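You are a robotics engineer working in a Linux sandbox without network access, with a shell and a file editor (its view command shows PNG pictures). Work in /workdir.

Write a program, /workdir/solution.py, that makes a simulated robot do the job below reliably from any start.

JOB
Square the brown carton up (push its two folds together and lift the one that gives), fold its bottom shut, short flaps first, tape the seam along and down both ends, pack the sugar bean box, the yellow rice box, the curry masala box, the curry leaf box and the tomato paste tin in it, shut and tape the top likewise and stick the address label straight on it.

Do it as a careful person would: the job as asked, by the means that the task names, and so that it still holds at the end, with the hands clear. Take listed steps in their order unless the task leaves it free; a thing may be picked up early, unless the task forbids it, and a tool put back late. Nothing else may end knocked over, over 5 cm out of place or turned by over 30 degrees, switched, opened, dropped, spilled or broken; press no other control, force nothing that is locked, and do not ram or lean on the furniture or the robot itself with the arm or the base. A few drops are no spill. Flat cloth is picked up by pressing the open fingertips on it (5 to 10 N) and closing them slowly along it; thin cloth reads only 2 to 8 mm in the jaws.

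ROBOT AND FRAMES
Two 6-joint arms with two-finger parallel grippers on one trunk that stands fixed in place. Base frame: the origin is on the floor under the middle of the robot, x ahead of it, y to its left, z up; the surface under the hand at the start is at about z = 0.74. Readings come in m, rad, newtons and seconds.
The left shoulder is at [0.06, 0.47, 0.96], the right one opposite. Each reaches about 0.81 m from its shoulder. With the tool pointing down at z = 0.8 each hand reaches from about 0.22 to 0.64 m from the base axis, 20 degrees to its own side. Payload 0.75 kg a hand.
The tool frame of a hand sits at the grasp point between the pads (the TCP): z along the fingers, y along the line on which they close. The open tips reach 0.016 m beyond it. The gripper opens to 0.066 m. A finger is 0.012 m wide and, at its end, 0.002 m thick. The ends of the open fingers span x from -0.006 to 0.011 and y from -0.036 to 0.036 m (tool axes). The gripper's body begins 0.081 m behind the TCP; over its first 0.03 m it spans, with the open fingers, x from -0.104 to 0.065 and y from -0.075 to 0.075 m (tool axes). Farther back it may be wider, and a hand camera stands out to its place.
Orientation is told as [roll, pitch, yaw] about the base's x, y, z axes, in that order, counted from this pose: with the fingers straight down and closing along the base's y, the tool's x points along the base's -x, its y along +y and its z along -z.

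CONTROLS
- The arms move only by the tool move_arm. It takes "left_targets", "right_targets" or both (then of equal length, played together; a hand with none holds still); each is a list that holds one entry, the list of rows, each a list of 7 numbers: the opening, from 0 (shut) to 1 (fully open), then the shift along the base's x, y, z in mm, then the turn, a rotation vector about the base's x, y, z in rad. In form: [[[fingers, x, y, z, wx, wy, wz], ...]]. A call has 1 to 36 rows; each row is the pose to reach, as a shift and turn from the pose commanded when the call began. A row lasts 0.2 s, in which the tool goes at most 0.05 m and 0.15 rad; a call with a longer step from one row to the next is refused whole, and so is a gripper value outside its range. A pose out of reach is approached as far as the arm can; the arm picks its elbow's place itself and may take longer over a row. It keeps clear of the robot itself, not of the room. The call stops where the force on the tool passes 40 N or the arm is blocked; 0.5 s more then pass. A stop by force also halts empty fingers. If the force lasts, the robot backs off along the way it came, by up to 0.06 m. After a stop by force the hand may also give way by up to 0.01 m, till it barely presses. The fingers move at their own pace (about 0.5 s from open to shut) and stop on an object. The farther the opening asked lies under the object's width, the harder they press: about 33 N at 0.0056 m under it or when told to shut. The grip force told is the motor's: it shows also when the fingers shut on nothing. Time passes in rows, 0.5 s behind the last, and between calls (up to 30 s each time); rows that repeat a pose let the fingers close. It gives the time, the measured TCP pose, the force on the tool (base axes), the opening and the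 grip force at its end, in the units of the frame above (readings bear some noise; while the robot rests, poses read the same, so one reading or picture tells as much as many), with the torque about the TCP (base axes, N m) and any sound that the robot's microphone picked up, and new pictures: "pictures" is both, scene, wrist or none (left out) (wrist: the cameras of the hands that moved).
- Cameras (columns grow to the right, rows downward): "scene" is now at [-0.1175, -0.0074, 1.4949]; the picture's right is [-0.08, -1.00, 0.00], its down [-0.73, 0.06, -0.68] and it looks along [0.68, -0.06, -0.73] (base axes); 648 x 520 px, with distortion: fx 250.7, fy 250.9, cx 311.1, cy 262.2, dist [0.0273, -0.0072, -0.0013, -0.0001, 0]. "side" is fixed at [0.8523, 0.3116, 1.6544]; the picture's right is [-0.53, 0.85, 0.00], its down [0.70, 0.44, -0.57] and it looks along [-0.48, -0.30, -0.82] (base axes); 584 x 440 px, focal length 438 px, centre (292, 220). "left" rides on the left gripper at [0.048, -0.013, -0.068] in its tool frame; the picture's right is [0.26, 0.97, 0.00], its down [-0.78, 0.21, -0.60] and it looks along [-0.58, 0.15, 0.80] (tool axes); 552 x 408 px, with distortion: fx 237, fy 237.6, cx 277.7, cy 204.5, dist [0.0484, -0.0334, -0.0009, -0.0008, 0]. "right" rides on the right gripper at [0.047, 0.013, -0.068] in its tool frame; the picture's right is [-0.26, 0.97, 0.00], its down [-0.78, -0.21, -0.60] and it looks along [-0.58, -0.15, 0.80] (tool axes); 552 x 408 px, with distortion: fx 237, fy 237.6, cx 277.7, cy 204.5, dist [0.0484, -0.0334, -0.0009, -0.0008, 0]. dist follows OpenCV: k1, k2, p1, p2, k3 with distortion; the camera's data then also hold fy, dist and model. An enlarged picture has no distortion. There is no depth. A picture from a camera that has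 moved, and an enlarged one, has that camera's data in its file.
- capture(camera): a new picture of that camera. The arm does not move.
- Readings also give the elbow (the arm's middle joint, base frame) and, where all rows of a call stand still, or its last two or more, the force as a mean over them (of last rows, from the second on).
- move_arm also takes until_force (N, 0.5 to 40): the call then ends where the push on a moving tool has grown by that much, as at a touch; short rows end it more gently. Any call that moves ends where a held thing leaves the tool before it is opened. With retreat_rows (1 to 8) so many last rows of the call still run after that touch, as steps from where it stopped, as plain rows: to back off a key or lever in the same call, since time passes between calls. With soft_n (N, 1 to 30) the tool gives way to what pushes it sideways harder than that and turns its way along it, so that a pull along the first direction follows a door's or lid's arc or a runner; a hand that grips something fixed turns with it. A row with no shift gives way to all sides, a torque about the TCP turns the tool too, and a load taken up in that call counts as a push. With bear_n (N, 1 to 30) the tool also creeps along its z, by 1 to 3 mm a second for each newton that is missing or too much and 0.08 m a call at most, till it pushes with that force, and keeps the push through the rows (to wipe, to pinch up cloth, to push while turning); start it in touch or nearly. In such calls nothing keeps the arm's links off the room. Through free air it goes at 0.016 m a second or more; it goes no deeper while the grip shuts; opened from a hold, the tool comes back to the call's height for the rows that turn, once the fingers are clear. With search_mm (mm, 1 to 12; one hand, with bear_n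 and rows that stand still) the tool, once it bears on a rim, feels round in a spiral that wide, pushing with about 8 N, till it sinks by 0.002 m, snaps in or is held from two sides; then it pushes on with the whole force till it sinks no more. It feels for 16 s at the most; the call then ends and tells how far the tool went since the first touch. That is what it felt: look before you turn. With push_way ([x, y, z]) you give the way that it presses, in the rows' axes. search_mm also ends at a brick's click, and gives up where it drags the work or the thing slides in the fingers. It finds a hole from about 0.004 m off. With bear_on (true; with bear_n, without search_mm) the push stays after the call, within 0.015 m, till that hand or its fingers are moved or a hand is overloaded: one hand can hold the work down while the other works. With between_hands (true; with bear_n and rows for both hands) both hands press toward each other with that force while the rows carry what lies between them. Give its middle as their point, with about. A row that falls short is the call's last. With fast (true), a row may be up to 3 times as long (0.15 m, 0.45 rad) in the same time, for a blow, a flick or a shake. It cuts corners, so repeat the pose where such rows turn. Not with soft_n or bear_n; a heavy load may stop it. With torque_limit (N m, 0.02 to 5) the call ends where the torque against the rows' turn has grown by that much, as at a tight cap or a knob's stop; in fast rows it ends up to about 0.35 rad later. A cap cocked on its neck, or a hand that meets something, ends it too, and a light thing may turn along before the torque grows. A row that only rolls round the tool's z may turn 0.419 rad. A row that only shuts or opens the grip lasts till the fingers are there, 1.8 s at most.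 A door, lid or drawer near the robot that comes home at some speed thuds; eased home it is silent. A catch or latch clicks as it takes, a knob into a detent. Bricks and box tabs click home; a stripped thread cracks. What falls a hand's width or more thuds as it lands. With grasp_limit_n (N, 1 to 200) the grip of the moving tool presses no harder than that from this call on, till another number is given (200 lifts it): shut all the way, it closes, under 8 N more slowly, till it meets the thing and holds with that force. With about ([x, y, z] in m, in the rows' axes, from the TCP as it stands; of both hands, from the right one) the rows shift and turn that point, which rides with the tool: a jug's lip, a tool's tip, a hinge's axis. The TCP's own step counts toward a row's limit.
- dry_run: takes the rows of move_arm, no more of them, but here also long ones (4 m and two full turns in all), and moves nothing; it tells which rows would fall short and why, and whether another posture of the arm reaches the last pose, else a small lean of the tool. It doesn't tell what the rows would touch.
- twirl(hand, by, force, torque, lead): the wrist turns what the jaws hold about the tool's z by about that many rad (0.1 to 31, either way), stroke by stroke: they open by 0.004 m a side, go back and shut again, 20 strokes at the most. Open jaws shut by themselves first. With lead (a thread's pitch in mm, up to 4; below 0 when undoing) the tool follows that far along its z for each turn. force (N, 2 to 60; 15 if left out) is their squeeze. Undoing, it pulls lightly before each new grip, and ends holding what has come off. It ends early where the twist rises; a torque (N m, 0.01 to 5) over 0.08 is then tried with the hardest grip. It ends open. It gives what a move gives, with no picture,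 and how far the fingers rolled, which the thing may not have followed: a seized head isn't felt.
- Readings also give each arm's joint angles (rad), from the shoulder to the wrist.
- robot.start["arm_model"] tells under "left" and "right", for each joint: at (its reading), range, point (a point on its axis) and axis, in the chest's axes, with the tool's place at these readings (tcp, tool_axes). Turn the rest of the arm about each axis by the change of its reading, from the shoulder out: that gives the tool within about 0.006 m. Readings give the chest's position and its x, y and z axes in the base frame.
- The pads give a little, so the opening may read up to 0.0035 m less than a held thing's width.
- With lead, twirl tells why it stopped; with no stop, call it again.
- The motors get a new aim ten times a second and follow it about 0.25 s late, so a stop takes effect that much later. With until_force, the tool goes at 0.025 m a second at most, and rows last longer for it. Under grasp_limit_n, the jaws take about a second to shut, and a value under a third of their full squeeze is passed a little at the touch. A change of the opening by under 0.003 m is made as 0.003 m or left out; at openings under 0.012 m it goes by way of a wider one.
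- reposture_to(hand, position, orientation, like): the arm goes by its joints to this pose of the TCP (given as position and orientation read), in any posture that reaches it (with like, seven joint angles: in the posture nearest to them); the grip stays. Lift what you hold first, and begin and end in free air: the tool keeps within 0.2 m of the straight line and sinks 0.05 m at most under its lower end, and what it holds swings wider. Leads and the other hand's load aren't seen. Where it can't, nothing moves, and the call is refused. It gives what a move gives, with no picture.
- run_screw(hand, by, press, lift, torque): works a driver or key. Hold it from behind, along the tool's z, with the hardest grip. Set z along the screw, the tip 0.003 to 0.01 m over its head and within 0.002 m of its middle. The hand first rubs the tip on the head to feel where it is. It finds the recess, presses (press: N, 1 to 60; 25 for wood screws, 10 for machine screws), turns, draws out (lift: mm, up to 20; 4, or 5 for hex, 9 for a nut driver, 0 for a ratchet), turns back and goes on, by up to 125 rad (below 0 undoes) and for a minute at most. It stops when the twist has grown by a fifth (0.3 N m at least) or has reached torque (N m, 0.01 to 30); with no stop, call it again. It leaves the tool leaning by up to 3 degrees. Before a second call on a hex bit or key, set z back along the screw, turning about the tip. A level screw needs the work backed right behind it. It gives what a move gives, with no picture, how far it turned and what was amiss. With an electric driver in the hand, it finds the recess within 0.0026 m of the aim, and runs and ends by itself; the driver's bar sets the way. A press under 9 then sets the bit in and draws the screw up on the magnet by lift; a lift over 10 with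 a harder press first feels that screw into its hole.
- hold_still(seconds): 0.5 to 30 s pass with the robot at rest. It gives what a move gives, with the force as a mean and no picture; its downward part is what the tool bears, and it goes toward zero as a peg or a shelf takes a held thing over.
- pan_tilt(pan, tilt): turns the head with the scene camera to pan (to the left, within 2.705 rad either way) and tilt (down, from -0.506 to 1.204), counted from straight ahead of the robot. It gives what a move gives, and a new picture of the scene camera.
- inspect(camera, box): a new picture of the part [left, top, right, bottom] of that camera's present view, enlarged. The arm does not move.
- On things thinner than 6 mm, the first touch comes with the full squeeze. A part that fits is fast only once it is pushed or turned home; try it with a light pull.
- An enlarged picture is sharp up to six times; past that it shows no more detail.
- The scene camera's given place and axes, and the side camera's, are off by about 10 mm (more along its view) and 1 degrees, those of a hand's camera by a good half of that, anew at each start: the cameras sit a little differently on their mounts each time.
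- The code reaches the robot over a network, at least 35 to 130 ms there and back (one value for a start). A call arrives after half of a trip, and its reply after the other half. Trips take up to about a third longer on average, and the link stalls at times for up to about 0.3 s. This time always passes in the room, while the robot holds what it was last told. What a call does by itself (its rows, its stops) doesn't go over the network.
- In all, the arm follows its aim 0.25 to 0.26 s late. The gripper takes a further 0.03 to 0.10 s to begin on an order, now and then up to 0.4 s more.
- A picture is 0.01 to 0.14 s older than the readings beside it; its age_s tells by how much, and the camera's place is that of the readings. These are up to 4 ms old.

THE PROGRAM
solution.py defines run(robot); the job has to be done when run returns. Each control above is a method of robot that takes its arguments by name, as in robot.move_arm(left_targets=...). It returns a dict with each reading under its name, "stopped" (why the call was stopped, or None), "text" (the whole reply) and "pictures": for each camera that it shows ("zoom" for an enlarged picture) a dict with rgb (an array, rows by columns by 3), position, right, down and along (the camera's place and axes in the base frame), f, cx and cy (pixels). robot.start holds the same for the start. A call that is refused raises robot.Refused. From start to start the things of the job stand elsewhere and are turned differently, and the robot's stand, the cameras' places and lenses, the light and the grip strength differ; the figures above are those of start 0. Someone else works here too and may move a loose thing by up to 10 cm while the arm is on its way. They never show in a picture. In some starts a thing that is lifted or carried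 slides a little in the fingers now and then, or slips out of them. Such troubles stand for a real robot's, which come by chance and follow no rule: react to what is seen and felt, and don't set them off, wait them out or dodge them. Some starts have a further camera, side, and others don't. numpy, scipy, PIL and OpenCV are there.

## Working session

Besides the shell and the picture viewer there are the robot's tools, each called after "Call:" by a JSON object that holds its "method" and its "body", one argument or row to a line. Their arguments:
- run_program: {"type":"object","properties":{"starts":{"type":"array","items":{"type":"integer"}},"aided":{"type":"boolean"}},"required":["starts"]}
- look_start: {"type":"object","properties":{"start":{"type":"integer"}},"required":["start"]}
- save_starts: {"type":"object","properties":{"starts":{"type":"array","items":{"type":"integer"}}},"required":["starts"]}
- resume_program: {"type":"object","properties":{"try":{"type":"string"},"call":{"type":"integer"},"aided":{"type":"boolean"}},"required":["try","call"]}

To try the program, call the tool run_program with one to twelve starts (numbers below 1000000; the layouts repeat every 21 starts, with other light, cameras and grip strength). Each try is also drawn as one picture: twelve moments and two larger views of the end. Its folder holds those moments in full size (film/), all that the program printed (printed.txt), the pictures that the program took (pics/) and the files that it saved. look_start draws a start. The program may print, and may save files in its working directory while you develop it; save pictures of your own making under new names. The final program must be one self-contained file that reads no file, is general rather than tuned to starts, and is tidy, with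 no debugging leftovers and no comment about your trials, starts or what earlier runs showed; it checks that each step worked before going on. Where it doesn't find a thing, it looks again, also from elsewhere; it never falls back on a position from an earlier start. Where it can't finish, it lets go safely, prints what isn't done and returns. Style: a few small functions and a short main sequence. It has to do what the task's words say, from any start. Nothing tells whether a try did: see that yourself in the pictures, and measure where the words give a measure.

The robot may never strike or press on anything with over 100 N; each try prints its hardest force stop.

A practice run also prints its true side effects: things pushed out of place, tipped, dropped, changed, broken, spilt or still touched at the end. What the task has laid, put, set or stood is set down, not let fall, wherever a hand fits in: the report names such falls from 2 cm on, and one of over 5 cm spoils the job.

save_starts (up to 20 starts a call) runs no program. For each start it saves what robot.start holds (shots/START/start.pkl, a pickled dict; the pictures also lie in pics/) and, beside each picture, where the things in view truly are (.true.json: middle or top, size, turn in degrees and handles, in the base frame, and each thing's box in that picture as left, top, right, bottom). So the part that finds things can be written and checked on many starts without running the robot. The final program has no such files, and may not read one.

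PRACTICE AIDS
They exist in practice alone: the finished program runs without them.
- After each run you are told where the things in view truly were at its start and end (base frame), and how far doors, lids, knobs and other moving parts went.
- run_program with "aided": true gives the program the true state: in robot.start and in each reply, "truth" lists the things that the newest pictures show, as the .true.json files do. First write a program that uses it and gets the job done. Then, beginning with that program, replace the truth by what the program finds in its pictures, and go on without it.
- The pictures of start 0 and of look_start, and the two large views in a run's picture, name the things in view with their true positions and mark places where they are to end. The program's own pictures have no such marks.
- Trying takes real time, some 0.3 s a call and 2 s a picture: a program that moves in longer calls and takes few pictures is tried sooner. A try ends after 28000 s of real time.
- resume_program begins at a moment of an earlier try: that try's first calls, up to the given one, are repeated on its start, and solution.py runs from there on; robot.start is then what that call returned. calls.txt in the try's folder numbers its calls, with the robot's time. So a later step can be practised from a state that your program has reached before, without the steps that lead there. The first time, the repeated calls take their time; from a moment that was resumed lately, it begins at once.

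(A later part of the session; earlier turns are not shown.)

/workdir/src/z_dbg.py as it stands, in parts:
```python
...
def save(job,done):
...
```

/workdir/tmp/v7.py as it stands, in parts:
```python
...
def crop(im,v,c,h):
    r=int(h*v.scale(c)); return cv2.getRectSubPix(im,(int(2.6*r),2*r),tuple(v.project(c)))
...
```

```bash
cd /workdir; cat src/e_tape.py src/f_turn.py
```

```text
# ---------------------------------------------------------------- taping

ROLLER = vec(0.232, -0.036, 0.003)
GUN_WIDTH = 0.022
CARRY = vec(0.2, -0.45, 2.3, 0, 0.5, -2.6)
BEFORE_WALL = (-0.016, -0.04, 3)
ON_FAR_WALL = ((0.016, -0.04, 3), (0.016, -0.012, 3))
AT_FAR_EDGE = (0.011, 0.001, 5)
ON_SEAM = ((0.02, -0.011, 10), (0.08, -0.011, 10), (0.16, -0.011, 15), (0.24, -0.011, 25))
ROUND_NEAR_EDGE = ((0.256, -0.002, 25), (0.27, -0.004, 30), (0.274, -0.008, 45), (0.266, -0.016, 58), (0.248, -0.016, 58))
ON_NEAR_WALL = ((0.226, -0.018, 58), (0.226, -0.035, 58), (0.226, -0.058, 57),
                (0.228, -0.058, 50), (0.231, -0.058, 44), (0.234, -0.058, 38), (0.238, -0.058, 32))
OFF_WALL = ((0.29, -0.045, 35), (0.31, 0.03, 50))


class Held:
    """A thing in a hand, with its origin and axes in the tool's."""

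    def tool_pose(self, origin, axes):
        R = axes @ self.axes.T
        return origin - R @ self.origin, R


class Gun(Held):
    """The tape gun, for the right hand. Its axes: along the handle, towards the roll, and up as it lies."""

    def __init__(self, rig, eyes):
        self.rig, self.eyes, self.arm = rig, eyes, rig.right
        self.pose = self.home = self.side = None
        self.touched = False

    def seek(self):
        """Find the gun; its home is where someone else last put it."""
        last = vec(0.42, -0.36, TABLE) if self.pose is None else on_table([0.06 * X], self.pose)[0]
        pose, self.side = self.eyes.seek('tape gun', find_gun, 0.3, [last], PLACES[::-1])
        if self.home is None or (not self.touched and moved(self.pose, pose, 0.05) > 0.025):
            self.home = pose
        self.pose, self.touched = pose, False
        log('gun lies', pose, self.side, 'home', self.home); self.rig.thing('gun')  #D

    @staticmethod
    def roomy(pose):
        """The pose, moved ahead if the leaning hand would have no room between the gun and the robot's stand."""
        return pose + (0.335 - pose[0]) * heading(pose[2]) if pose[0] < 0.32 else pose

    def lead_by_handle(self, way, speed):
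        """Pinch the handle from above at the first pose of a way, either way round, follow the way and let go."""
        rig, arm = self.rig, self.arm
        ways = [[(p, R @ about_z(about)) for p, R in [(way[0][0] + 0.06 * Z, way[0][1])] + way] for about in (0, np.pi)]
        way = max(ways, key=lambda way: min(arm.posture(way)[1], 0.2))
        rig.reach(arm, way, 0.8, height=1.03)
        self.touched = True
        rig.pinch({arm: way[1:2]}, GUN_WIDTH)
        rig.move({arm: way[2:]}, speed=speed, spin=0.5)
        rig.show('led', arm); rig.snap(); rig.thing('gun')  #D
        let_go(rig, arm)
        self.seek()

    def turn_over(self, goal):
        """Lift the gun by its handle's end till it hangs, turn it, and tip it over its roller to lie hub up, heading for the goal."""
        def hand(at, yaw, lean=0):
            return at, about_z(yaw) @ rot(Y, -lean) @ DOWN

        length, start = 0.283, on_table([vec(-0.04, 0, GUN_LEVEL)], self.pose)[0]
        end = on_table([vec((0.28 - goal[0]) / np.cos(goal[2]), 0, GUN_LEVEL + 0.004)], goal)[0]
        half_turn, high = np.pi * (self.side < 0), TABLE + length + 0.05
        arc = [hand(end + length * ((1 - np.cos(a)) * heading(goal[2]) + (np.sin(a) - 0.1 * np.sin(a) ** 4) * Z), goal[2], 25 * np.sin(a))
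               for a in np.radians(np.linspace(90, 0, 10))]
        middle, spin = vec(*(start + arc[0][0])[:2] / 2, high), wrap(goal[2] + half_turn - self.pose[2])
        self.lead_by_handle([hand(start, self.pose[2]), hand(vec(*start[:2], high), self.pose[2])]
                            + [hand(middle, self.pose[2] + t * spin) for t in (0.25, 0.5, 0.75, 1)]
                            + [(p, R @ about_z(half_turn)) for p, R in [(vec(*arc[0][0][:2], high), arc[0][1])] + arc], 0.07)

    def bring(self, goal):
        """Get the lying gun to a pose, hub up."""
        if self.side < 0 or abs(wrap(goal[2] - self.pose[2])) > 0.7:
            self.turn_over(goal)
        if self.side > 0 and moved(self.pose, goal, 0.05) > 0.015:
            self.lead_by_handle([(vec(*pose[:2], TABLE + GUN_LEVEL), about_z(pose[2]) @ DOWN) for pose in (self.pose, goal)], 0.04)
        if self.side < 0 or moved(self.pose, goal, 0.05) > 0.025:
            raise Failed('the tape gun did not get to its place')

    def bring_home(self):
        self.seek()
        self.bring(self.home)

    def upright(self, box, along, up, lean):
        """The tool pose for a place of the roller, counted from the far end of the seam, and a lean of the handle."""
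        axes = rot(box.w, -lean) @ np.column_stack([-Z, -box.m, -box.w])
        return self.tool_pose(box.at(along - 0.122, 0, up + 0.0025) - axes @ ROLLER, axes)

    def roller(self, p, R):
        return p + R @ (self.origin + self.axes @ ROLLER)

    def lag(self, way):
        arm = self.arm
        return (self.roller(arm.aim_p, arm.aim_R) - self.roller(arm.p, arm.R)) @ way

    def lying(self, pose):
        """The hand's pose on the lying gun, and a posture above it from which the wrist can turn the gun upright."""
        origin, axes = vec(*pose[:2], TABLE + GUN_LEVEL), about_z(pose[2])
        for tilt in (0, 3, -3, 6, -6, 9, -9, 12, -12):
            p, R = self.tool_pose(origin, rot(axes[:, 0], tilt) @ axes)
            q, margin = self.arm.posture([(p + 0.05 * Z, R), (p, R)], lambda q: q[3] + q[5] < 0)
            if margin > 0.07:
                return p, R, q
        raise Failed('the tape gun is out of reach')

    def take(self):
        """Grip the handle leaning, so that it comes to rest against the palm."""
        rig, arm = self.rig, self.arm
        self.seek()
        self.bring(self.roomy(self.home))
        self.axes = tool(rot(Y, -44) @ -Z, -Y).T
        self.origin = self.axes @ vec(-0.04, 0, 0.006)
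        p, R, q = self.lying(self.pose)
        rig.go(arm, grip=0.8)
        rig.assume(arm, CARRY)
        rig.assume(arm, q)
        rig.go(arm, p, R, speed=0.08, free=True)
        seen, support = track_gun(self.eyes.scene(vec(*self.pose[:2], TABLE) + 0.06 * heading(self.pose[2]), 0.2), self.pose)
        log('gun at hand', self.pose, seen, round(support, 2)); rig.thing('gun')  #D
        if support < 0.3 or moved(self.pose, seen, 0.05) > 0.015:
            raise Failed('the tape gun has been moved')
        self.touched = True
        rig.pinch({arm: [(p, R)]}, GUN_WIDTH)
        arm.load = (4.0, self.origin + self.axes @ vec(0.11, 0.005, 0))
        rig.shift(arm, 0.05 * Z, speed=0.06)
        rig.sweep(arm, CARRY)
        self.origin, self.axes = rot(Y, -5) @ self.origin, rot(Y, -5) @ self.axes
        if not arm.holds(GUN_WIDTH):
            raise Failed('the tape gun slipped')

    def measure(self):
        """See how the gun has settled in the fingers; gives how much of its outline was found."""
        arm = self.arm

        def held(x):
            return turn(x[3:]) @ self.origin + x[:3], turn(x[3:]) @ self.axes

        def shape(x):
            origin, axes = held(x)
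            return [arm.p + (origin + part @ axes.T) @ arm.R.T for part in GUN_RED]

        view = self.eyes.scene(np.concatenate(shape(np.zeros(6))).mean(0), 0.2)
        x, support = fit([view], [view.colour(*RED, value=0.15)], shape, np.zeros(6), vec(0.004, 0.002, 0.004, 0.01, 0.1, 0.01),
                         (0.025, 0.012, 0.006, 0.004))
        dbg_gun(self, view, shape(x), held(x), x, support)  #D
        self.origin, self.axes = held(x)
        return support

    def put_down(self):
        rig, arm = self.rig, self.arm
        p, R, q = self.lying(self.roomy(self.home))
        rig.sweep(arm, CARRY)
        rig.sweep(arm, q)
        rig.go(arm, p + 0.012 * Z, speed=0.06, free=True)
        rig.settle(arm)
        with contextlib.suppress(Failed):
            rig.go(arm, p - 0.003 * Z, speed=0.03)
            arm.load = NO_LOAD
            rig.go(arm, p)
        arm.load = NO_LOAD
        rig.snap(); rig.thing('gun'); rig.show('down', arm)  #D
        rig.go(arm, grip=0.8, hold=2)
        rig.shift(arm, 0.06 * Z, speed=0.08)
        rig.park(arm)


def roll(gun, box, points, into=0 * X, press=0.0):
    """Take the roller through points, pressing into a face so that the hand is held back by at least so much."""
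    rig, arm, deeper = gun.rig, gun.arm, 0.0

    def to(point):
        p, R = gun.upright(box, *point)
        rig.go(arm, p + deeper * into, R, speed=0.04, spin=0.4, hold=1)
        dbg_roll(gun, box, point)  #D
        if norm(gun.lag(np.eye(3))) > 0.04:
            raise Failed('the roller is stuck')

    to(points[0])
    missing = press - gun.lag(into)
    if missing > 0.018:
        raise Failed('the roller does not bear on the carton')
    if missing > 0.001:
        deeper = min(missing + 0.001, 0.01)
        to(points[0])
    for point in points[1:]:
        to(point)


def climb_edge(gun, box):
    """Roll round the far edge; the soft arm may hang low, so go higher until the roller is over it."""
    roll(gun, box, [AT_FAR_EDGE])
    for up in (0.007, 0.012, 0.017, 0.022):
        roll(gun, box, [(0.013, up, 8)])
        if up - gun.lag(Z) > 0.007 and gun.lag(box.m) < 0.006:
            return
    raise Failed('the roller did not get over the edge')


def start_tape(rig, box, gun):
    """Roll the tape up the far wall and onto the seam, while the left hand holds the flaps."""
    p, R = gun.upright(box, -0.04, -0.04, 3)
    rig.sweep(gun.arm, joints_for(gun.arm.side, vec(p[0] - 0.05, p[1] - 0.17, max(p[2] + 0.04, 1.08)), R))
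    gun.measure()
    rig.go(gun.arm, *gun.upright(box, -0.04, -0.04, 3), speed=0.1, free=True)
    rig.settle(gun.arm)
    if gun.measure() < 0.3:
        raise Failed('the tape gun does not sit right in the hand')
    rig.sounds = ''
    roll(gun, box, [BEFORE_WALL])
    roll(gun, box, ON_FAR_WALL, box.m, 0.021)
    climb_edge(gun, box)
    roll(gun, box, ON_SEAM[:2], -Z, 0.016)
    if 'rip' not in rig.sounds or 'snap' in rig.sounds:
        raise Failed('the tape did not take hold')


def finish_tape(rig, box, gun):
    """Roll the tape along the seam and down the near wall and cut it; the left hand makes way and pins the carton."""
    left = rig.left
    pin, R = by_tip(box.at(-0.03, 0.058, 0.0025), facing(-Z - 0.4 * box.w - 0.1 * box.m, box.m, box.w), 0)
    rig.shift(left, 0.05 * Z, speed=0.06)
    rig.shift(left, 0.2 * box.w + 0.04 * Z)
    rig.glide(left, pin + 0.06 * Z + 0.17 * box.w + 0.08 * box.m, R)
    roll(gun, box, ON_SEAM[1:], -Z, 0.017)
    rig.go(left, pin + 0.03 * Z, free=True)
    rig.go(left, pin - 0.016 * Z, speed=0.05)
    roll(gun, box, ROUND_NEAR_EDGE)
    torn = 'snap' in rig.sounds
    roll(gun, box, ON_NEAR_WALL, -box.m, 0.016)
    roll(gun, box, OFF_WALL)
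    if torn:
        raise Failed('the tape tore')


def leave_seam(rig, box, gun):
    """Lift both hands off the carton and bring the gun round to its side."""
    left, right = rig.arms
    rise = np.clip(box.top[2] + 0.09 - gun.roller(right.aim_p, right.aim_R)[2], 0, 0.09)
    rig.move({left: [(left.aim_p + 0.06 * Z,)], right: [(right.aim_p + rise * Z,)]}, speed=0.08)
    rig.park(left)
    rig.go(right, vec(0.36, -0.28, 1.17), gun.upright(box, 0, 0, 3)[1])


def tape_shows(view, box, end):
    """Whether the wall at one end of the seam (1 near, -1 far) has the tape's stronger colour well down."""
    def saturation(down, *across):
        points = [box.at(end * (LENGTH + CARD) / 2, side * a, -down) for a in across for side in (1, -1)]
        return np.median(sample(view.saturation, view.project(vec(*points))))

    log('tape', end, [round(float(saturation(d, 0.004, 0.012) - saturation(d, 0.05, 0.06)), 2) for d in (0.005, 0.015, 0.025, 0.035, 0.045, 0.055, 0.065)]); dbg_wall(view, box, end)  #D
    return all(saturation(down, 0.004, 0.012) > saturation(down, 0.05, 0.06) + 0.06 for down in (0.015, 0.03))


def check_tape(job, shape):
    if job.see(shape, (90, 90), (90, 55))[1] < 75:
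        raise Failed('the tape does not hold the flaps')
    box = Box(job.carton, RIMS[shape])
    dbg_tape(job, shape)  #D
    far = job.eyes.glance(job.rig.right, box.at(-LENGTH / 2, 0, -0.025), 0.6 * box.m + 0.3 * box.w - 0.8 * Z, 0.2)
    if not tape_shows(job.eyes.scene(box.top, 0.2), box, 1) & tape_shows(far, box, -1):
        raise Failed('the tape does not run down both ends')


def tape_shut(job, shape):
    """Tape the seam that faces up."""
    rig, gun = job.rig, job.gun
    if rig.parked(rig.left):
        fold_long(job, shape)
    box = Box(job.carton, RIMS[shape])
    rig.retry(gun.take, rig.right)
    try:
        start_tape(rig, box, gun)
        finish_tape(rig, box, gun)
    finally:
        with contextlib.suppress(Failed):
            leave_seam(rig, box, gun)
        for _ in range(3):
            if rig.right.holds(GUN_WIDTH):
                with contextlib.suppress(Failed):
                    gun.put_down()
        rig.withdraw()
    check_tape(job, shape)


# ---------------------------------------------------------------- turning over

END_POSE = vec(0.405, -0.035, np.radians(170))
PACKING_POSE = vec(0.39, -0.034, WORKING_YAW)


def tip_on_end(job):
    """Hold the upturned carton between the fingertips by its long walls and roll it onto its far end."""
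    rig = job.rig
    job.see(upturned, (90, 90))
    box, press = Box(job.carton, 0), 0.0

    def holding(arm, degrees, clear, gap=0.0):
        t, (x, y, yaw) = np.radians(degrees), box.pose + (END_POSE - box.pose) * degrees / 90
        Q = about_z(yaw - box.pose[2]) @ rot(box.w, degrees)
        middle = vec(x, y, TABLE + clear + 0.136 * np.cos(t) + 0.1235 * np.sin(t))
        tip = middle + Q @ (0.03 * box.m + 0.015 * Z - arm.side * (WIDTH / 2 + CARD + gap - press) * box.w)
        return by_tip(tip, Q @ facing(arm.side * box.w, box.m))

    def carry(*steps, **options):
        """Move both hands; gives how hard they then squeeze."""
        rig.move({arm: [holding(arm, *step) for step in steps] for arm in rig.arms}, **options)
        log('squeeze', round(press, 4), [round(float(arm.lag(arm.side * box.w)), 4) for arm in rig.arms], rig.left.force, rig.right.force)  #D
        return np.mean([arm.lag(arm.side * box.w) for arm in rig.arms])

    steps = [(0, 0.01)] + [(degrees, 0.012) for degrees in range(10, 91, 10)] + [(90, 0)]
    for arm in rig.arms:
        rig.reach(arm, [holding(arm, *step) for step in [(0, 0.03, 0.03), (0, 0)] + steps], 1.0, height=1.02)
    carry((0, 0, 0.012), speed=0.05, free=True)
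    rig.settle(*rig.arms)
    while (squeeze := carry((0, 0), speed=0.03)) < 0.008:
        press += min(0.0095 - squeeze, 0.006)
        if press > 0.025:
            raise Failed('the carton is not between the hands')
    for part in (steps[:4], steps[4:7], steps[7:]):
        press += np.clip(0.009 - carry(*part, speed=0.1, spin=0.5), -0.002, 0.003)
        rig.snap(); rig.ang()  #D
    carry((90, 0, press + 0.025), (90, 0.1, press + 0.04), speed=0.08)
    rig.park()
    job.carton = END_POSE


def set_upright(job):
    """Pinch the long top flaps of the carton that stands on end, roll it onto its bottom and bend those flaps outwards."""
    rig = job.rig
    job.see(on_end)
    box = Box(job.carton, 0)

    def holding(arm, degrees, clear, splay):
        t, (x, y, yaw) = np.radians(degrees), box.pose + (PACKING_POSE - box.pose) * degrees / 90
        Q, out = about_z(yaw - box.pose[2]) @ rot(box.w, degrees), rot(Z, arm.side * splay)
        middle = vec(x, y, TABLE + clear + 0.1235 * np.cos(t) + 0.055 * np.sin(t))
        hinge = 0.0512 * box.m - arm.side * (WIDTH + CARD) / 2 * box.w + 0.028 * Z
        return middle + Q @ (hinge + out @ (0.063 * box.m)), Q @ out @ facing(-box.m - 0.22 * Z, box.w)

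    def carry(steps, speed=0.08):
        rig.move({arm: [holding(arm, *step) for step in steps] for arm in rig.arms}, speed=speed, spin=0.5)
        rig.snap(); rig.ang(); rig.show()  #D

    rolling = [(degrees, 0.01, min(8 + degrees / 3, 28)) for degrees in range(0, 91, 15)] + [(90, 0, 28)]
    splaying = [(90, 0, splay) for splay in np.linspace(37, 65, 4)]
    for arm in rig.arms:
        p, R = holding(arm, 0, 0, 0)
        rig.reach(arm, [(p - 0.05 * R[:, 2], R), (p, R)] + [holding(arm, *step) for step in rolling + splaying], 0.6)
    rig.pinch({arm: [holding(arm, 0, 0, 0)] for arm in rig.arms}, CARD)
    carry(rolling, speed=0.1)
    carry(splaying)
    rig.call('hold_still', seconds=8)
    carry([(90, 0, 50), (90, 0, 35)])
    rig.move({arm: [(None, None, 0.5)] * 3 + [(arm.aim_p - 0.06 * arm.aim_R[:, 2],)] for arm in rig.arms}, speed=0.08)
    rig.park()
    job.carton = PACKING_POSE
```

```bash
cd /workdir; cat src/g_pack.py; cat runs/082_start41/log.txt | cut -c1-220 | tail -45; ls runs/082_start41 runs/082_start41/pics | head -80
```

```text
# ---------------------------------------------------------------- packing

HAND = np.concatenate([lattice((-0.035, 0.035), (-0.075, 0.075), (-0.105, -0.07)),
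                       lattice((-0.104, -0.04), (-0.022, 0.022), (-0.13, -0.081)),
                       lattice((0.035, 0.065), (-0.025, 0.025), (-0.1, -0.06)),
                       lattice((-0.035, 0.035), (-0.035, 0.035), (-0.22, -0.11), step=0.03)])
FEEDER = [block((-0.036, 0.085), (-0.06, 0.06), (0, 0.075)), block((-0.057, 0), (-0.038, 0.038), (0.073, 0.077))]
GUN = [block((-0.066, 0.07), (-0.012, 0.012), (0, 0.044)), block((0.06, 0.245), (-0.048, -0.005), (0, 0.055))] + [
    block((-0.055, 0.055), (-0.023, 0.023), (0, 0.054)) @ rot(Z, a) + vec(0.124, 0.027, 0) for a in (0, 45, 90, 135)]
GUN_ROOM = block((-0.17, 0.25), (-0.07, 0.08), (0, 0.1))
WORKING_PLACE = np.array([solid((0.35, 0.25, 0.1), vec(0.362, -0.026, WORKING_YAW)), solid((0.31, 0.29, 0.1), vec(0.345, -0.025, 0))])
FLOOR = 0.0075
SLOTS = {SUGAR: (0.058, -0.005, 0, 0), RICE: (-0.012, -0.008, 0, 0.011), MASALA: (0.06, -0.003, 0.042, 0),
         LEAF: (-0.01, 0.026, 0.042, 0.014), TIN: (-0.012, -0.046, 0.042, 0.016)}


def hand_points(opening):
    """Points that fill the hand, in its tool axes."""
    fingers = [block((-0.001 - 0.4 * d, 0.005, 0.011 + 0.2 * d), (opening / 2, opening / 2 + 0.003 + 0.4 * d), (TIP - d,))
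               for d in np.arange(0, 0.08, 0.007)]
    return np.concatenate([HAND] + [finger * [1, side, 1] for finger in fingers for side in (1, -1)])


def filling(thing, pose):
    """Points that fill a thing on the table."""
    length, width, height = thing.size
    if thing.round:
        return drum(*pose[:2], width / 2, TABLE + np.linspace(0, height, 4))
    return on_table([lattice((-length / 2, length / 2), (-width / 2, width / 2), (0, height))], pose)[0]


def clearance(points, solids):
    """Least distance of points from blocks; below zero inside one."""
    edges = solids[:, [4, 2, 1]] - solids[:, :1]
    size = np.linalg.norm(edges, axis=2)
    out = np.abs((points - solids.mean(1)[:, None]) @ (edges / size[..., None]).transpose(0, 2, 1)) - size[:, None] / 2
    return (np.linalg.norm(np.maximum(out, 0), axis=2) + np.minimum(out.max(2), 0)).min()


def free_way(arm, options, solids, opening, first):
    """(room, poses) of a way down to one of the options: (cost, position, axes, held points in the tool's axes)."""
    hand = hand_points(opening)
    slopes = [0 * X] + [s * heading(a) for s in (0.15, 0.4) for a in np.arange(8) * np.pi / 4]

    def room_at(p, R, points):
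        return clearance(p + points @ R.T, solids) if arm.margin(joints_for(arm.side, p, R)) > 0.07 else -1

    ranked = sorted(((min(room_at(p, R, hand), 0.01), cost, p, R, held) for cost, p, R, held in options), key=lambda o: o[1] - o[0])
    best = (-0.02, -1, None)
    for room, cost, p, R, held in ranked[:20]:
        start, points = p - first * R[:, 2], np.r_[hand, held]
        inward = np.cross(arm.outward(p), Z)
        for lean, slope in itertools.product((0, 12, 24), slopes):
            way, least = [], room
            for t in np.linspace(0, 1, 13)[1:]:
                if least - cost > best[0] + 0.0005:
                    way.append((start + t * (0.975 - start[2]) * (Z + slope), rot(inward, lean * t) @ R))
                    least = min(least, room_at(*way[-1], points))
            if least - cost > best[0] + 0.0005:
                best = (least - cost, least, [way[-1], (start, R), (p, R)])
    return best[1:]


def carried_along(hand, before, after):
    """The pose of a hand that keeps its place on a thing whose pose on the table changes."""
    spin = about_z(after[2] - before[2])
    return vec(*after[:2], 0) + spin @ (hand[0] - vec(*before[:2], 0)), spin @ hand[1]


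def leaning(yaw, tilt, roll):
    """Tool axes closing across a heading, leant by tilt towards the heading and rolled about it."""
    a = heading(yaw)
    return rot(a, roll) @ tool(-Z - np.tan(np.radians(tilt)) * a, np.cross(a, Z))


def plan_grasp(rig, thing, pose, solids):
    """(room, way down, arm) for the better hand. A rolled hand goes down till its lower finger touches the table."""
    options, points = [], filling(thing, pose)
    for yaw, tilt, roll, off in itertools.product(pose[2] + np.radians(range(0, 360, 30 if thing.round else 180)), (10, 2, 18, 26, 40),
                                                  range(-24, 25, 6), (0,) if thing.round else (0, 0.012, -0.012)):
        level = max(0.45 * thing.size[2] - 0.0004 * abs(roll), 0.033 * np.sin(np.radians(abs(roll))) + 0.006 * np.sin(np.radians(tilt)) - 0.001)
        p, R = by_tip(vec(*pose[:2], TABLE + level) + off * heading(yaw), leaning(yaw, tilt, roll))
        cost = 0.0001 * abs(tilt - 10) + 0.006 * (tilt > 30) + 0.00001 * roll ** 2 + 0.2 * abs(off)
        options.append((cost, p, R, (points - p) @ R))
    plans = [(*free_way(arm, options, solids, JAWS, 0.55 * thing.size[2] + 0.016), arm) for arm in rig.arms]
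    return max(plans, key=lambda plan: plan[0] - 0.01 * norm(plan[2].shoulder[:2] - pose[:2]))


def plan_drop(arm, thing, held, slot, box, solids):
    """(room, way down) to set a held thing crosswise on a point in the carton."""
    options = []
    for way, tilt, roll, off in itertools.product((1, -1), (-4, 3, 10, 17), range(-20, 21, 4), (0, 0.005, -0.005, 0.01, -0.01)):
        R = leaning(box.pose[2] + way * np.pi / 2, tilt, roll)
        points = held @ R.T
        p = slot + off * box.w - vec(*points.mean(0)[:2], points[:, 2].min())
        slant = np.ptp(points[:, 2]) - thing.size[2]
        if slant < 0.028:
            options.append((0.3 * slant + 0.3 * abs(off), p, R, held))
    return free_way(arm, options, solids, min(thing.size[1] + 0.01, JAWS), 0)


class Bench:
    """What lies on the table besides the carton, and the moves that carry the goods."""

    def __init__(self, rig, eyes, gun):
        self.rig, self.eyes, self.gun = rig, eyes, gun
        self.goods, self.label = {}, vec(0.58, 0.28, 0)

    def look(self):
        self.gun.seek()
        self.seek_label()
        for thing in GOODS:
            self.seek(thing)

    def seek_label(self):
        self.label = self.eyes.seek(LABEL.name, find_label, 0.25, [vec(*self.label[:2], TABLE + FEEDER_TOP)], PLACES)

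    def seek(self, thing):
        last = [vec(*self.goods[thing][:2], TABLE)] if thing in self.goods else []
        self.goods[thing] = self.eyes.seek(thing.name, thing.find, 0.25, last, PLACES)
        return self.goods[thing]

    def solids(self, parts, without):
        return np.array([*parts, STAND, *on_table(FEEDER, self.label), *on_table(GUN, self.gun.pose),
                         *(solid(thing.size, pose) for thing, pose in self.goods.items() if thing is not without)])

    def pick(self, thing, parts):
        """Take a thing off the table; gives the arm, the way it took, and the thing's points in the tool's axes."""
        rig, pose = self.rig, self.seek(thing)
        room, way, arm = plan_grasp(rig, thing, pose, self.solids(parts, thing))
        log(thing.name, pose, arm.name, round(room, 4))  #D
        if room < 0.001:
            raise Failed(f'there is no room to grip the {thing.name}')
        rig.go(arm, grip=1.0, grasp_limit_n=200)
        rig.sweep(arm, joints_for(arm.side, *way[0]))
        rig.go(arm, *way[1], speed=0.1, free=True)
        view = self.eyes.hand(arm)
        seen = thing.track(view, pose)
        rig.keep(view, 'hand', pose=pose, name=thing.name); log('  seen', seen, round(thing.dbg, 2)); rig.thing(thing.name)  #D
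        if seen is None or moved(pose, seen, 0.06) > 0.012:
            rig.go(arm, *way[0])
            raise Failed(f'the {thing.name} was not where it had been seen')
        self.goods[thing], way = seen, [carried_along(step, pose, seen) for step in way]
        rig.go(arm, *way[1], speed=0.05)
        rig.settle(arm)
        rig.go(arm, *way[2], speed=0.05)
        rig.show('down', arm)  #D
        if arm.lag(-Z) < 0.009:
            rig.go(arm, grip=0, hold=5, grasp_limit_n=12)
        held = (filling(thing, seen) - arm.p) @ arm.R
        if not arm.holds(thing.size[1]):
            rig.move({arm: [(None, None, 1.0)] * 3 + way[1::-1]}, grasp_limit_n=200)
            raise Failed(f'the {thing.name} was not gripped')
        rig.move({arm: way[1::-1]}, speed=0.1)
        dbg_held(rig, arm, thing, held)  #D
        return arm, way, held

    def lay(self, arm, thing, way, slide=0 * X):
        """Set the held thing down by a way, after sliding it along just above its place."""
        rig, (p, R) = self.rig, way[-1]
        rig.sweep(arm, joints_for(arm.side, *way[0]))
        dbg_held(rig, arm, thing)  #D
        if not arm.holds(thing.size[1]):
            raise Failed(f'the {thing.name} slipped')
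        rig.go(arm, p + 0.007 * Z, R, speed=0.08, free=True)
        rig.settle(arm)
        rig.move({arm: [(p + slide + 0.005 * Z,), (p + slide - 0.001 * Z,)]}, speed=0.03)
        rig.show('set', arm); dbg_held(rig, arm, thing)  #D
        if not arm.holds(thing.size[1]) or arm.lag(-Z) > 0.02:
            raise Failed(f'the {thing.name} did not get to its place')
        rig.go(arm, grip=min((thing.size[1] + 0.009) / JAWS, 1), hold=3, grasp_limit_n=200)
        rig.move({arm: [(p + slide + 0.03 * Z,), way[0]]}, speed=0.08)
        rig.park(arm)

    def lay_aside(self, arm, thing, grasp, parts, needed=()):
        """Set the held thing down where it and the hand have room, out of the blocks of room that are needed."""
        pose, solids = self.goods[thing], self.solids(parts, thing)
        needed = np.array([*needed, *solids, *on_table([GUN_ROOM], self.gun.pose)])
        alike = [at for other, at in self.goods.items() if other is not thing and other.colour == thing.colour]
        hand, best = hand_points(JAWS), (-1, pose, grasp)
        for x, y, spin in itertools.product(np.arange(0.32, 0.59, 0.02), np.arange(0.2, 0.53, 0.02), (0, 45, -45, 90)):
            goal = vec(x, -arm.side * y, pose[2] + np.radians(spin))
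            end, own = carried_along(grasp, pose, goal), filling(thing, goal)
            cost = 0.02 * moved(pose, goal, 0.05) + 0.02 * any(norm((at - goal)[:2]) < 0.16 for at in alike)
            room = min(clearance(own, needed), 0.57 - np.abs(own[:, 1]).max(), 0.03)
            if room - cost > best[0] and all(arm.margin(joints_for(arm.side, end[0] + up * Z, end[1])) > 0.15 for up in (0, 0.2)):
                room = min(room, 2 * clearance(end[0] + hand @ end[1].T, solids))
                best = max(best, (room - cost, goal, end), key=lambda b: b[0])
        _, goal, (p, R) = best
        log('aside', goal, round(best[0], 3))  #D
        self.lay(arm, thing, [(p + 0.2 * Z, R), (p, R)])
        self.goods[thing] = goal

    def set_aside(self, thing, parts, needed):
        arm, way, _ = self.pick(thing, parts)
        self.lay_aside(arm, thing, way[-1], [*parts, *opened(np.r_[PACKING_POSE, -0.6, -0.6])], needed)


def put_in(job, thing):
    bench, (along, across, up, slide) = job.bench, SLOTS[thing]
    job.see(opened, (-35, -35))
    box, parts = Box(job.carton, FLOOR), opened(job.carton)
    arm, way_back, held = bench.pick(thing, parts)
    room, way = plan_drop(arm, thing, held, box.at(along, across, up), box, np.array(parts))
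    log('drop', round(room, 4))  #D
    try:
        if room < -0.003:
            raise Failed(f'there is no room to put the {thing.name} in')
        bench.lay(arm, thing, way, slide * box.m)
    except Failed:
        if arm.holds(thing.size[1]):
            job.rig.shift(arm, max(way_back[0][0][2] - arm.p[2], 0) * Z, speed=0.08)
            bench.lay_aside(arm, thing, way_back[-1], parts)
        raise
    del bench.goods[thing]


def pack(job):
    for thing in GOODS:
        job.rig.retry(lambda: put_in(job, thing), tries=5)
    dbg_packed(job)  #D
-0.0016 0.002 [ 0.0019  0.     -0.0011] [ 0.8  0.3 11.3] [-3.5 -4.1  2.3]
-0.0012 0.0069 [ 0.0015  0.0002 -0.0009] [ 0.3  2.  13.3] [-2.3 -9.7  2.4]
-0.0011 0.0119 [ 0.0014  0.0002 -0.0019] [ 0.9  2.8 16.2] [ -1.  -15.8   3.4]
-0.0009 0.0176 [ 0.0011  0.0002 -0.0019] [-1.3  6.5 16.7] [ -0.4 -20.5   3.9]
[122] 28: 0.0105 l p[0.278 0.148 0.755] dp[0 6 0] dR[0.6 0.5 0.1] f[-6 15 21] w0.0 q[0.9 0.4 2.2 0.6 0.3 2.1]
[122] 28: 0.0105 r p[ 0.366 -0.258  0.832] dp[ 5 -8  0] dR[-0.5 -0.5 -0.5] f[ 1 -9 -2] w0.0 q[0.5 0.3 2.1 0.4 0.8 1.6]
[122]  fbf=0 kw=153 lbf=0 ltf=0 lw=27 rbf=0 rtf=-0 rw=27 ([0.325, 0.024, 0.742], -78.0, 0)
[123] 87 l p[0.286 0.1   0.776] dp[ 0  4 -6] dR[ 0.9  0.2 -0.1] f[ 1  2 -5] w0.0 q[0.9 0.5 2.2 1.5 0.2 1.2]
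[123] 87 r p[ 0.348 -0.166  0.925] dp[4 1 9] dR[ 0.7 -0.8 -0.5] f[-4 -4  8] w0.0 q[0.7 0.2 1.8 0.3 1.  1.9]
[123]  kbf=0 kw=86 lbf=0 ltf=0 lw=94 rbf=0 rtf=-0 rw=94 ([0.337, -0.025, 0.755], -77.0, 7)
[126] 135 r p[ 0.323 -0.045  0.877] dp[3 0 8] dR[ 0.7 -0.5 -0.4] f[-4 -7  8] w0.0 q[0.9 0.5 1.6 0.3 0.9 2.2]
[126]  fbf=0 ftf=0 kbf=-0 ktf=0 kw=45 rbf=0 rtf=-0 rw=135 ([0.342, -0.027, 0.742], -80.0, 0)
see tube [ 0.3396 -0.02  ] [-80.2] 0.96 
[131]  kbf=-0 lbf=1 ltf=0 lw=93 rbf=0 rtf=-0 rw=93 ([0.342, -0.026, 0.742], -80.0, 0)
checkpoint 131 squaring the carton up 187 cpu 12
see tube [ 0.3399 -0.0199] [-80.1] 0.96 
[132]  kbf=-0 lbf=1 ltf=0 lw=93 rbf=0 rtf=-0 rw=93 ([0.342, -0.026, 0.742], -80.0, 0)
pitch 33 0.295
[144] pinch l p[0.206 0.078 0.866] dp[-1 -2  2] dR[-0.7 -0.2  0.2] f[ 1 -3 -1] w0.0023 q[ 1.6  0.5  1.8 -1.   1.3  2.4]
[144] pinch r p[ 0.249 -0.162  0.862] dp[ 1 -2 -1] dR[-0.2 -0.3 -0.3] f[0 1 3] w0.0027 q[ 1.5  0.3  2.4 -1.5  1.   2.5]
[145] stood l p[0.329 0.097 0.997] dp[-1  0  7] dR[-0.8 -0.4 -0.2] f[ 1 -2  3] w0.0023 q[0.8 0.7 0.9 0.4 2.  0.9]
[145] stood r p[ 0.33  -0.147  0.991] dp[ 0 -1  1] dR[ 0.5 -0.  -0.1] f[ 6  4 13] w0.0023 q[0.7 0.5 1.2 0.4 1.9 0.7]
[146]  fbf=-0 kbf=-0 kw=92 lbf=-2 lw=88 rbf=-1 rtf=1 rw=88 ([0.212, -0.024, 0.873], -88.0, 87)
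[151]  fbf=-0 kbf=-3 ktf=0 kw=51 lbf=-1 ltf=-0 lw=129 rbf=-1 ([0.296, -0.199, 0.879], -60.0, 91)
checkpoint 154 standing it up 225 cpu 13
see upturned [ 0.2938 -0.0943] [117.   -7.6  -6.4] 0.8 (-0.4, -0.07, -0.07)
[155]  fbf=-0 ftf=-0 kbf=-1 kw=81 rbf=-1 rtf=1 rw=99 ([0.239, -0.152, 0.876], -63.0, 90)
[162]  STOP stopped in row 18 (right hand): the force on the tool passed its limit at 53 N (the readings are from after the stop); the command
[162] TROUBLE stopped in row 18 (right hand): the force on the tool passed its limit at 53 N (the readings are from after th fold_short:1269 fold:1238
[162]  l p[ 0.26  -0.029  0.943] dp[0 0 0] dR[0. 0. 0.] f[ 2 -5  6] w0.0 q[ 1.2  0.5  1.3 -0.   1.2 -3.1]
[162]  r p[ 0.322 -0.152  0.946] dp[0 0 0] dR[0. 0. 0.] f[-2 -4  0] w0.0 q[ 1.   0.3  1.6 -0.2  1.3  2.1]
[163]  fbf=-1 kbf=-1 kw=90 lbf=86 ltf=-0 lw=90 rbf=85 rw=90 ([0.232, -0.128, 0.876], -62.0, 90)
see upturned [ 0.3027 -0.0836] [113.6  75.5  -1.4] 0.91 
[174]  fbf=-1 ftf=1 kbf=-1 kw=90 rbf=48 rtf=1 rw=90 ([0.226, -0.117, 0.876], -66.0, 90)
[174] TROUBLE the left hand cannot reach [0.24 0.06 1.01] fold_short:1269 fold:1237 reach:390
[174]  l p[0.332 0.42  1.048] dp[ 2  0 -2] dR[ 0.2  0.6 -0.5] f[ 5 -1  2] w0.0201 q[ 0.2 -0.3  1.9 -0.   1.5  0.2]
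[174]  r p[ 0.332 -0.42   1.048] dp[ 2  0 -2] dR[-0.2  0.8 -0.2] f[5 2 2] w0.0201 q[ 0.2 -0.3  1.9 -0.   1.5  0.2]
[175]  fbf=-1 ftf=1 kbf=-1 kw=90 rbf=48 rtf=1 rw=90 ([0.226, -0.117, 0.876], -66.0, 90)
see upturned [ 0.3031 -0.0838] [113.6  78.2  -1.5] 0.9 
[176]  fbf=-1 ftf=1 kbf=-1 kw=90 rbf=48 rtf=1 rw=90 ([0.226, -0.117, 0.876], -66.0, 90)
[176] TROUBLE the left hand cannot reach [0.24 0.06 1.01] fold_short:1269 fold:1237 reach:390
[176]  l p[0.332 0.42  1.048] dp[ 2  0 -2] dR[ 0.2  0.6 -0.5] f[ 5 -1  2] w0.0201 q[ 0.2 -0.3  1.9 -0.   1.5  0.2]
[176]  r p[ 0.332 -0.42   1.048] dp[ 2  0 -2] dR[-0.2  0.8 -0.2] f[5 2 2] w0.0201 q[ 0.2 -0.3  1.9 -0.   1.5  0.2]
[177]  fbf=-1 ftf=1 kbf=-1 kw=90 rbf=48 rtf=1 rw=90 ([0.226, -0.117, 0.876], -66.0, 90)
FAILED folding the short bottom flaps the left hand cannot reach [0.24 0.06 1.01]
runs/082_start41:
calls.txt
ck131.pkl
ck154.pkl
ck57.pkl
film
film.png
fit131.png
fit132.png
fit155.png
fit174.png
fit176.png
log.txt
pics
printed.txt
solution.py
v079_hand.pkl
v131_box.pkl
v132_box.pkl
v155_box.pkl
v174_box.pkl
v176_box.pkl

runs/082_start41/pics:
000_left.json
000_left.png
000_right.json
000_right.png
000_scene.json
000_scene.png
000_side.json
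000_side.png
003_zoom.json
003_zoom.png
004_zoom.json
004_zoom.png
007_left.json
007_left.png
009_left.json
009_left.png
011_left.json
011_left.png
013_left.json
013_left.png
016_left.json
016_left.png
018_left.json
018_left.png
021_left.json
021_left.png
024_left.json
024_left.png
026_left.json
026_left.png
028_left.json
028_left.png
030_left.json
030_left.png
033_left.json
033_left.png
037_right.json
037_right.png
039_right.json
039_right.png
041_right.json
041_right.png
043_right.json
043_right.png
046_right.json
046_right.png
048_right.json
048_right.png
050_right.json
050_right.png
053_right.json
053_right.png
055_right.json
055_right.png
057_right.json
057_right.png
```

```bash
cd /workdir; ls runs/082_start41/pics | tail -24; grep -v "^-\?0\." runs/082_start46/log.txt | cut -c1-220 | sed -n '/squaring the carton up/,$p' | head -40; ls runs/082_start46/pics | grep scene.png; for n in 51 52 54 56 58 59 60 48; do echo == $n; grep -A6 "^pitch" runs/082_start$n/log.txt | grep -v "pinch\|stood" | cut -c1-200; grep -m1 -A1 "see upturned" runs/082_start$n/log.txt; done
```

```text
124_zoom.json
124_zoom.png
130_zoom.json
130_zoom.png
155_zoom.json
155_zoom.png
156_zoom.json
156_zoom.png
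172_scene.json
172_scene.png
177_scene.json
177_scene.png
181_zoom.json
181_zoom.png
191_scene.json
191_scene.png
203_zoom.json
203_zoom.png
204_scene.json
204_scene.png
205_zoom.json
205_zoom.png
206_scene.json
206_scene.png
checkpoint 116 squaring the carton up 164 cpu 10
see tube [0.3864 0.0095] [-78.] 0.93 
[117]  lbf=0 ltf=0 lw=93 rbf=0 rtf=0 rw=93 ([0.387, 0.001, 0.742], -78.0, 0)
pitch 33 0.31
[129] pinch l p[0.249 0.105 0.863] dp[-1  0 -1] dR[-0.1 -0.3  0.4] f[0 4 2] w0.0022 q[ 1.5  0.5  1.9 -1.1  1.3  2.4]
[129] pinch r p[ 0.302 -0.132  0.863] dp[1 1 0] dR[ 0.4  0.  -0.3] f[-1 -4  3] w0.0026 q[ 1.3  0.3  2.3 -1.6  0.9  2.5]
[130] stood l p[0.344 0.097 1.   ] dp[-1  1 10] dR[-0.6 -0.6 -0.1] f[ 6 -4  2] w0.0026 q[0.8 0.7 0.8 0.4 2.  0.9]
[130] stood r p[ 0.345 -0.148  0.991] dp[ 0 -2  1] dR[ 0.2  0.2 -0.1] f[2 0 8] w0.0026 q[0.7 0.6 1.1 0.4 1.9 0.7]
[131]  fbf=0 kbf=0 kw=91 lbf=-2 lw=89 rbf=2 rtf=0 rw=89 ([0.22, -0.022, 0.88], -90.0, 90)
[136]  fbf=0 kbf=0 ktf=-0 kw=90 lbf=-0 ltf=0 lw=90 rbf=2 ([0.349, -0.136, 0.877], -21.0, 90)
checkpoint 139 standing it up 203 cpu 11
see upturned [ 0.3749 -0.0539] [162.2  -3.6  -4.5] 0.8 (0, -0.07, 0)
[140]  fbf=0 ftf=1 kbf=0 lbf=-0 rbf=2 rw=90 ([0.35, -0.136, 0.876], -21.0, 90)
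[147] held fbf=1 kbf=0 kw=91 lbf=95 lw=89 rbf=158 rtf=0 rw=89 ([0.337, -0.127, 0.879], -21.0, 90)
[147]  l p[ 0.289 -0.027  0.938] dp[12 -5 41] dR[-4.9 -2.2  1.8] f[ 8 -9 17] w0.0 q[ 1.2  0.6  1.1 -0.1  1.3 -2.2]
[147]  r p[ 0.462 -0.078  0.899] dp[-5  6  2] dR[0.5 0.  0.8] f[-10  -5   1] w0.0 q[ 0.8  0.7  1.  -0.2  1.3  1.2]
see upturned [ 0.3842 -0.0541] [159.6  98.    1.3] 0.82 
[152]  fbf=0 ftf=0 kbf=0 lbf=56 rbf=99 rw=88 ([0.348, -0.133, 0.876], -21.0, 90)
checkpoint 152 folding the short bottom flaps 235 cpu 13
see upturned [ 0.3842 -0.0539] [159.5  97.2   1.2] 0.82 
[153]  fbf=0 ftf=0 kbf=0 lbf=56 rbf=99 rw=88 ([0.348, -0.133, 0.876], -21.0, 90)
[158]  STOP stopped in row 10 (left hand): the arm was blocked (hand on something outside); the commanded pose is now the measured one
[158] TROUBLE stopped in row 10 (left hand): the arm was blocked (hand on something outside); the commanded pose is now the  tape_shut:1596 fold_long:1291 fold:1238
[158]  l p[0.477 0.058 0.993] dp[0 0 0] dR[0. 0. 0.] f[ 1  1 -1] w0.0 q[0.6 0.6 1.  0.6 1.3 1.9]
[158]  r p[ 0.363 -0.111  0.978] dp[0 0 0] dR[0. 0. 0.] f[ 4  4 -1] w0.0 q[0.8 0.1 1.9 0.5 0.7 2.4]
[159]  fbf=2 ftf=0 kbf=5 kw=91 lbf=56 lw=89 rbf=98 rw=89 ([0.34, -0.074, 0.876], -37.0, 90)
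see upturned [ 0.3965 -0.0067] [145.7 105.    2.4] 0.83 
[169]  fbf=2 kbf=1 kw=91 lbf=56 lw=89 rbf=98 ([0.343, -0.076, 0.876], -35.0, 90)
[176]  STOP stopped in row 10 (left hand): the arm was blocked (hand on something outside); the commanded pose is now the measured one
[176] TROUBLE stopped in row 10 (left hand): the arm was blocked (hand on something outside); the commanded pose is now the  tape_shut:1596 fold_long:1291 fold:1238
[176]  l p[0.493 0.103 0.996] dp[0 0 0] dR[0. 0. 0.] f[-6  6 -3] w0.0 q[0.5 0.7 0.8 0.6 1.6 1.6]
[176]  r p[ 0.356 -0.049  0.974] dp[0 0 0] dR[0. 0. 0.] f[ 3  4 -2] w0.0 q[ 0.9  0.2  1.7 -3.1 -0.6 -0.1]
[177]  fbf=1 ftf=0 kbf=6 kw=92 lbf=56 lw=88 rbf=98 rw=88 ([0.356, -0.024, 0.876], -44.0, 89)
see upturned [0.4176 0.0359] [138.5 102.    2.2] 0.86 
[186]  fbf=1 kbf=1 kw=92 lbf=56 ltf=0 lw=88 ([0.355, -0.026, 0.876], -42.0, 90)
[186] TROUBLE the left hand cannot reach [0.5  0.13 1.01] tape_shut:1596 fold_long:1291 fold:1237 reach:390
[186]  l p[0.332 0.419 1.048] dp[ 2 -1 -2] dR[0.1 0.8 0. ] f[ 4 -1  2] w0.0198 q[ 0.2 -0.3  1.9  0.   1.5  0.2]
[186]  r p[ 0.334 -0.419  1.048] dp[ 4  1 -2] dR[-0.3  0.1  0.5] f[6 2 1] w0.0198 q[ 0.2 -0.3  1.9 -0.   1.5  0.2]
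[187]  fbf=1 kbf=1 kw=92 lbf=56 ltf=0 lw=88 ([0.355, -0.026, 0.876], -42.0, 90)
FAILED shutting and taping the bottom the left hand cannot reach [0.5  0.13 1.01]
000_scene.png
157_scene.png
162_scene.png
188_scene.png
208_scene.png
219_scene.png
== 51
pitch 20 0.37
[163]  fbf=1 kbf=0 kw=90 lbf=-1 ltf=1 lw=90 rbf=0 rw=90 ([0.283, -0.023, 0.883], -90.0, 90)
[168]  fbf=1 kbf=0 ktf=-0 kw=89 lbf=-0 ltf=1 lw=91 rbf=0 ([0.354, -0.135, 0.877], -22.0, 90)
see upturned [ 0.3855 -0.0546] [158.    0.2   1.2] 0.8 
[172]  fbf=1 ftf=0 kbf=0 kw=89 lbf=-0 rbf=0 rw=91 ([0.354, -0.135, 0.876], -22.0, 90)
== 52
pitch 33 0.31
[132]  fbf=0 kbf=0 kw=90 lbf=-0 lw=90 rbf=0 rtf=0 rw=90 ([0.219, -0.022, 0.879], -91.0, 90)
[137]  fbf=0 kbf=0 ktf=-2 kw=90 lbf=-0 ltf=0 lw=90 rbf=-0 ([0.353, -0.139, 0.876], -21.0, 90)
see upturned [ 0.3874 -0.0535] [159.1  -0.6   1.7] 0.81 
[141]  fbf=0 ftf=1 kbf=0 lbf=-0 rbf=-0 rw=90 ([0.353, -0.138, 0.876], -21.0, 90)
== 54
pitch 33 0.31
[132]  fbf=0 kbf=0 kw=92 lbf=-3 lw=88 rbf=2 rtf=-0 rw=88 ([0.222, -0.023, 0.881], -88.0, 90)
[137]  fbf=0 kbf=0 ktf=0 kw=88 lbf=-0 ltf=0 lw=92 rbf=1 ([0.353, -0.14, 0.879], -22.0, 91)
see upturned [ 0.3809 -0.0601] [158.3   0.5   1.6] 0.93 
[141]  fbf=0 ftf=0 kbf=0 kw=88 lbf=-0 rbf=1 rw=92 ([0.352, -0.142, 0.876], -22.0, 90)
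== 56
pitch 20 0.37
[120]  fbf=0 kbf=0 kw=91 lbf=-0 lw=89 rbf=-1 rtf=-0 rw=89 ([0.284, -0.023, 0.881], -89.0, 90)
[125]  fbf=0 kbf=0 ktf=-0 kw=90 lbf=0 ltf=-0 lw=90 rbf=-1 ([0.357, -0.133, 0.877], -20.0, 90)
see upturned [ 0.3895 -0.0534] [159.9   0.5   0.8] 0.86 
[129]  fbf=0 ftf=0 kbf=0 lbf=0 rbf=-1 rw=90 ([0.357, -0.133, 0.876], -20.0, 90)
== 58
pitch 26 0.34
[198]  fbf=0 kbf=0 kw=91 lbf=-2 lw=89 rbf=-0 rtf=0 rw=89 ([0.249, -0.026, 0.879], -90.0, 90)
[203]  fbf=0 kbf=0 ktf=0 kw=90 lbf=-0 ltf=0 lw=90 rbf=-0 ([0.351, -0.14, 0.878], -21.0, 91)
see upturned [ 0.3836 -0.0555] [160.   0.   1.] 0.93 
[207]  fbf=0 ftf=1 kbf=0 lbf=-0 rbf=-0 rw=90 ([0.351, -0.141, 0.876], -21.0, 90)
== 59
pitch 33 0.31
[181]  fbf=0 kbf=0 kw=90 lbf=-3 lw=90 rbf=1 rtf=-0 rw=90 ([0.224, -0.022, 0.881], -90.0, 90)
[186]  fbf=0 kbf=0 ktf=0 kw=88 lbf=0 ltf=-0 lw=92 rbf=1 ([0.354, -0.14, 0.879], -22.0, 91)
see upturned [ 0.3803 -0.0587] [158.3   0.8   1.1] 0.84 
[190]  fbf=0 ftf=1 kbf=0 lbf=0 rbf=1 rw=91 ([0.353, -0.141, 0.876], -22.0, 90)
== 60
pitch 20 0.37
[142]  fbf=0 kbf=0 kw=90 lbf=-0 lw=90 rbf=-2 rtf=0 rw=90 ([0.287, -0.024, 0.879], -90.0, 89)
[147]  fbf=0 kbf=0 ktf=-1 kw=89 lbf=-0 ltf=-0 lw=91 rbf=-2 ([0.363, -0.132, 0.876], -20.0, 90)
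see upturned [ 0.3921 -0.0503] [159.5  -0.4   2.1] 0.81 
[151]  fbf=0 ftf=2 kbf=0 kw=89 lbf=-0 rbf=-2 rw=91 ([0.363, -0.132, 0.876], -20.0, 90)
== 48
pitch 33 0.31
[117]  fbf=0 kbf=0 kw=91 lbf=-3 lw=89 rbf=2 rtf=-0 rw=89 ([0.222, -0.022, 0.881], -89.0, 90)
[122]  fbf=0 kbf=-0 ktf=-0 kw=91 lbf=0 ltf=0 lw=89 rbf=1 ([0.353, -0.133, 0.877], -20.0, 90)
see upturned [ 0.3842 -0.0501] [159.8   0.3   0.8] 0.96 
[126]  fbf=0 ftf=1 kbf=-0 kw=91 lbf=-0 rbf=1 rw=89 ([0.353, -0.133, 0.876], -20.0, 90)
```

```bash
cd /workdir; python3 -c "
from PIL import Image
import glob
fs=['runs/082_start41/pics/172_scene.png','runs/082_start41/pics/177_scene.png','runs/082_start41/pics/191_scene.png','runs/082_start46/pics/157_scene.png','runs/082_start46/pics/162_scene.png','runs/082_start46/pics/188_scene.png']
W=Image.new('RGB',(1560,900))
for i,f in enumerate(fs):
    W.paste(Image.open(f).crop((190,230,450,455)).resize((520,450),Image.LANCZOS),(i%3*520,i//3*450))
W.save('tmp/m.png')
fs=['runs/082_start41/fit155.png','runs/082_start46/fit140.png','runs/082_start46/fit152.png','runs/082_start60/fit151.png']
W=Image.new('RGB',(1300,1040))
for i,f in enumerate(fs):
    W.paste(Image.open(f).resize((648,520)),(i%2*650,i//2*520))
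W.save('tmp/m2.png')
"
```

```text
(no output)
```

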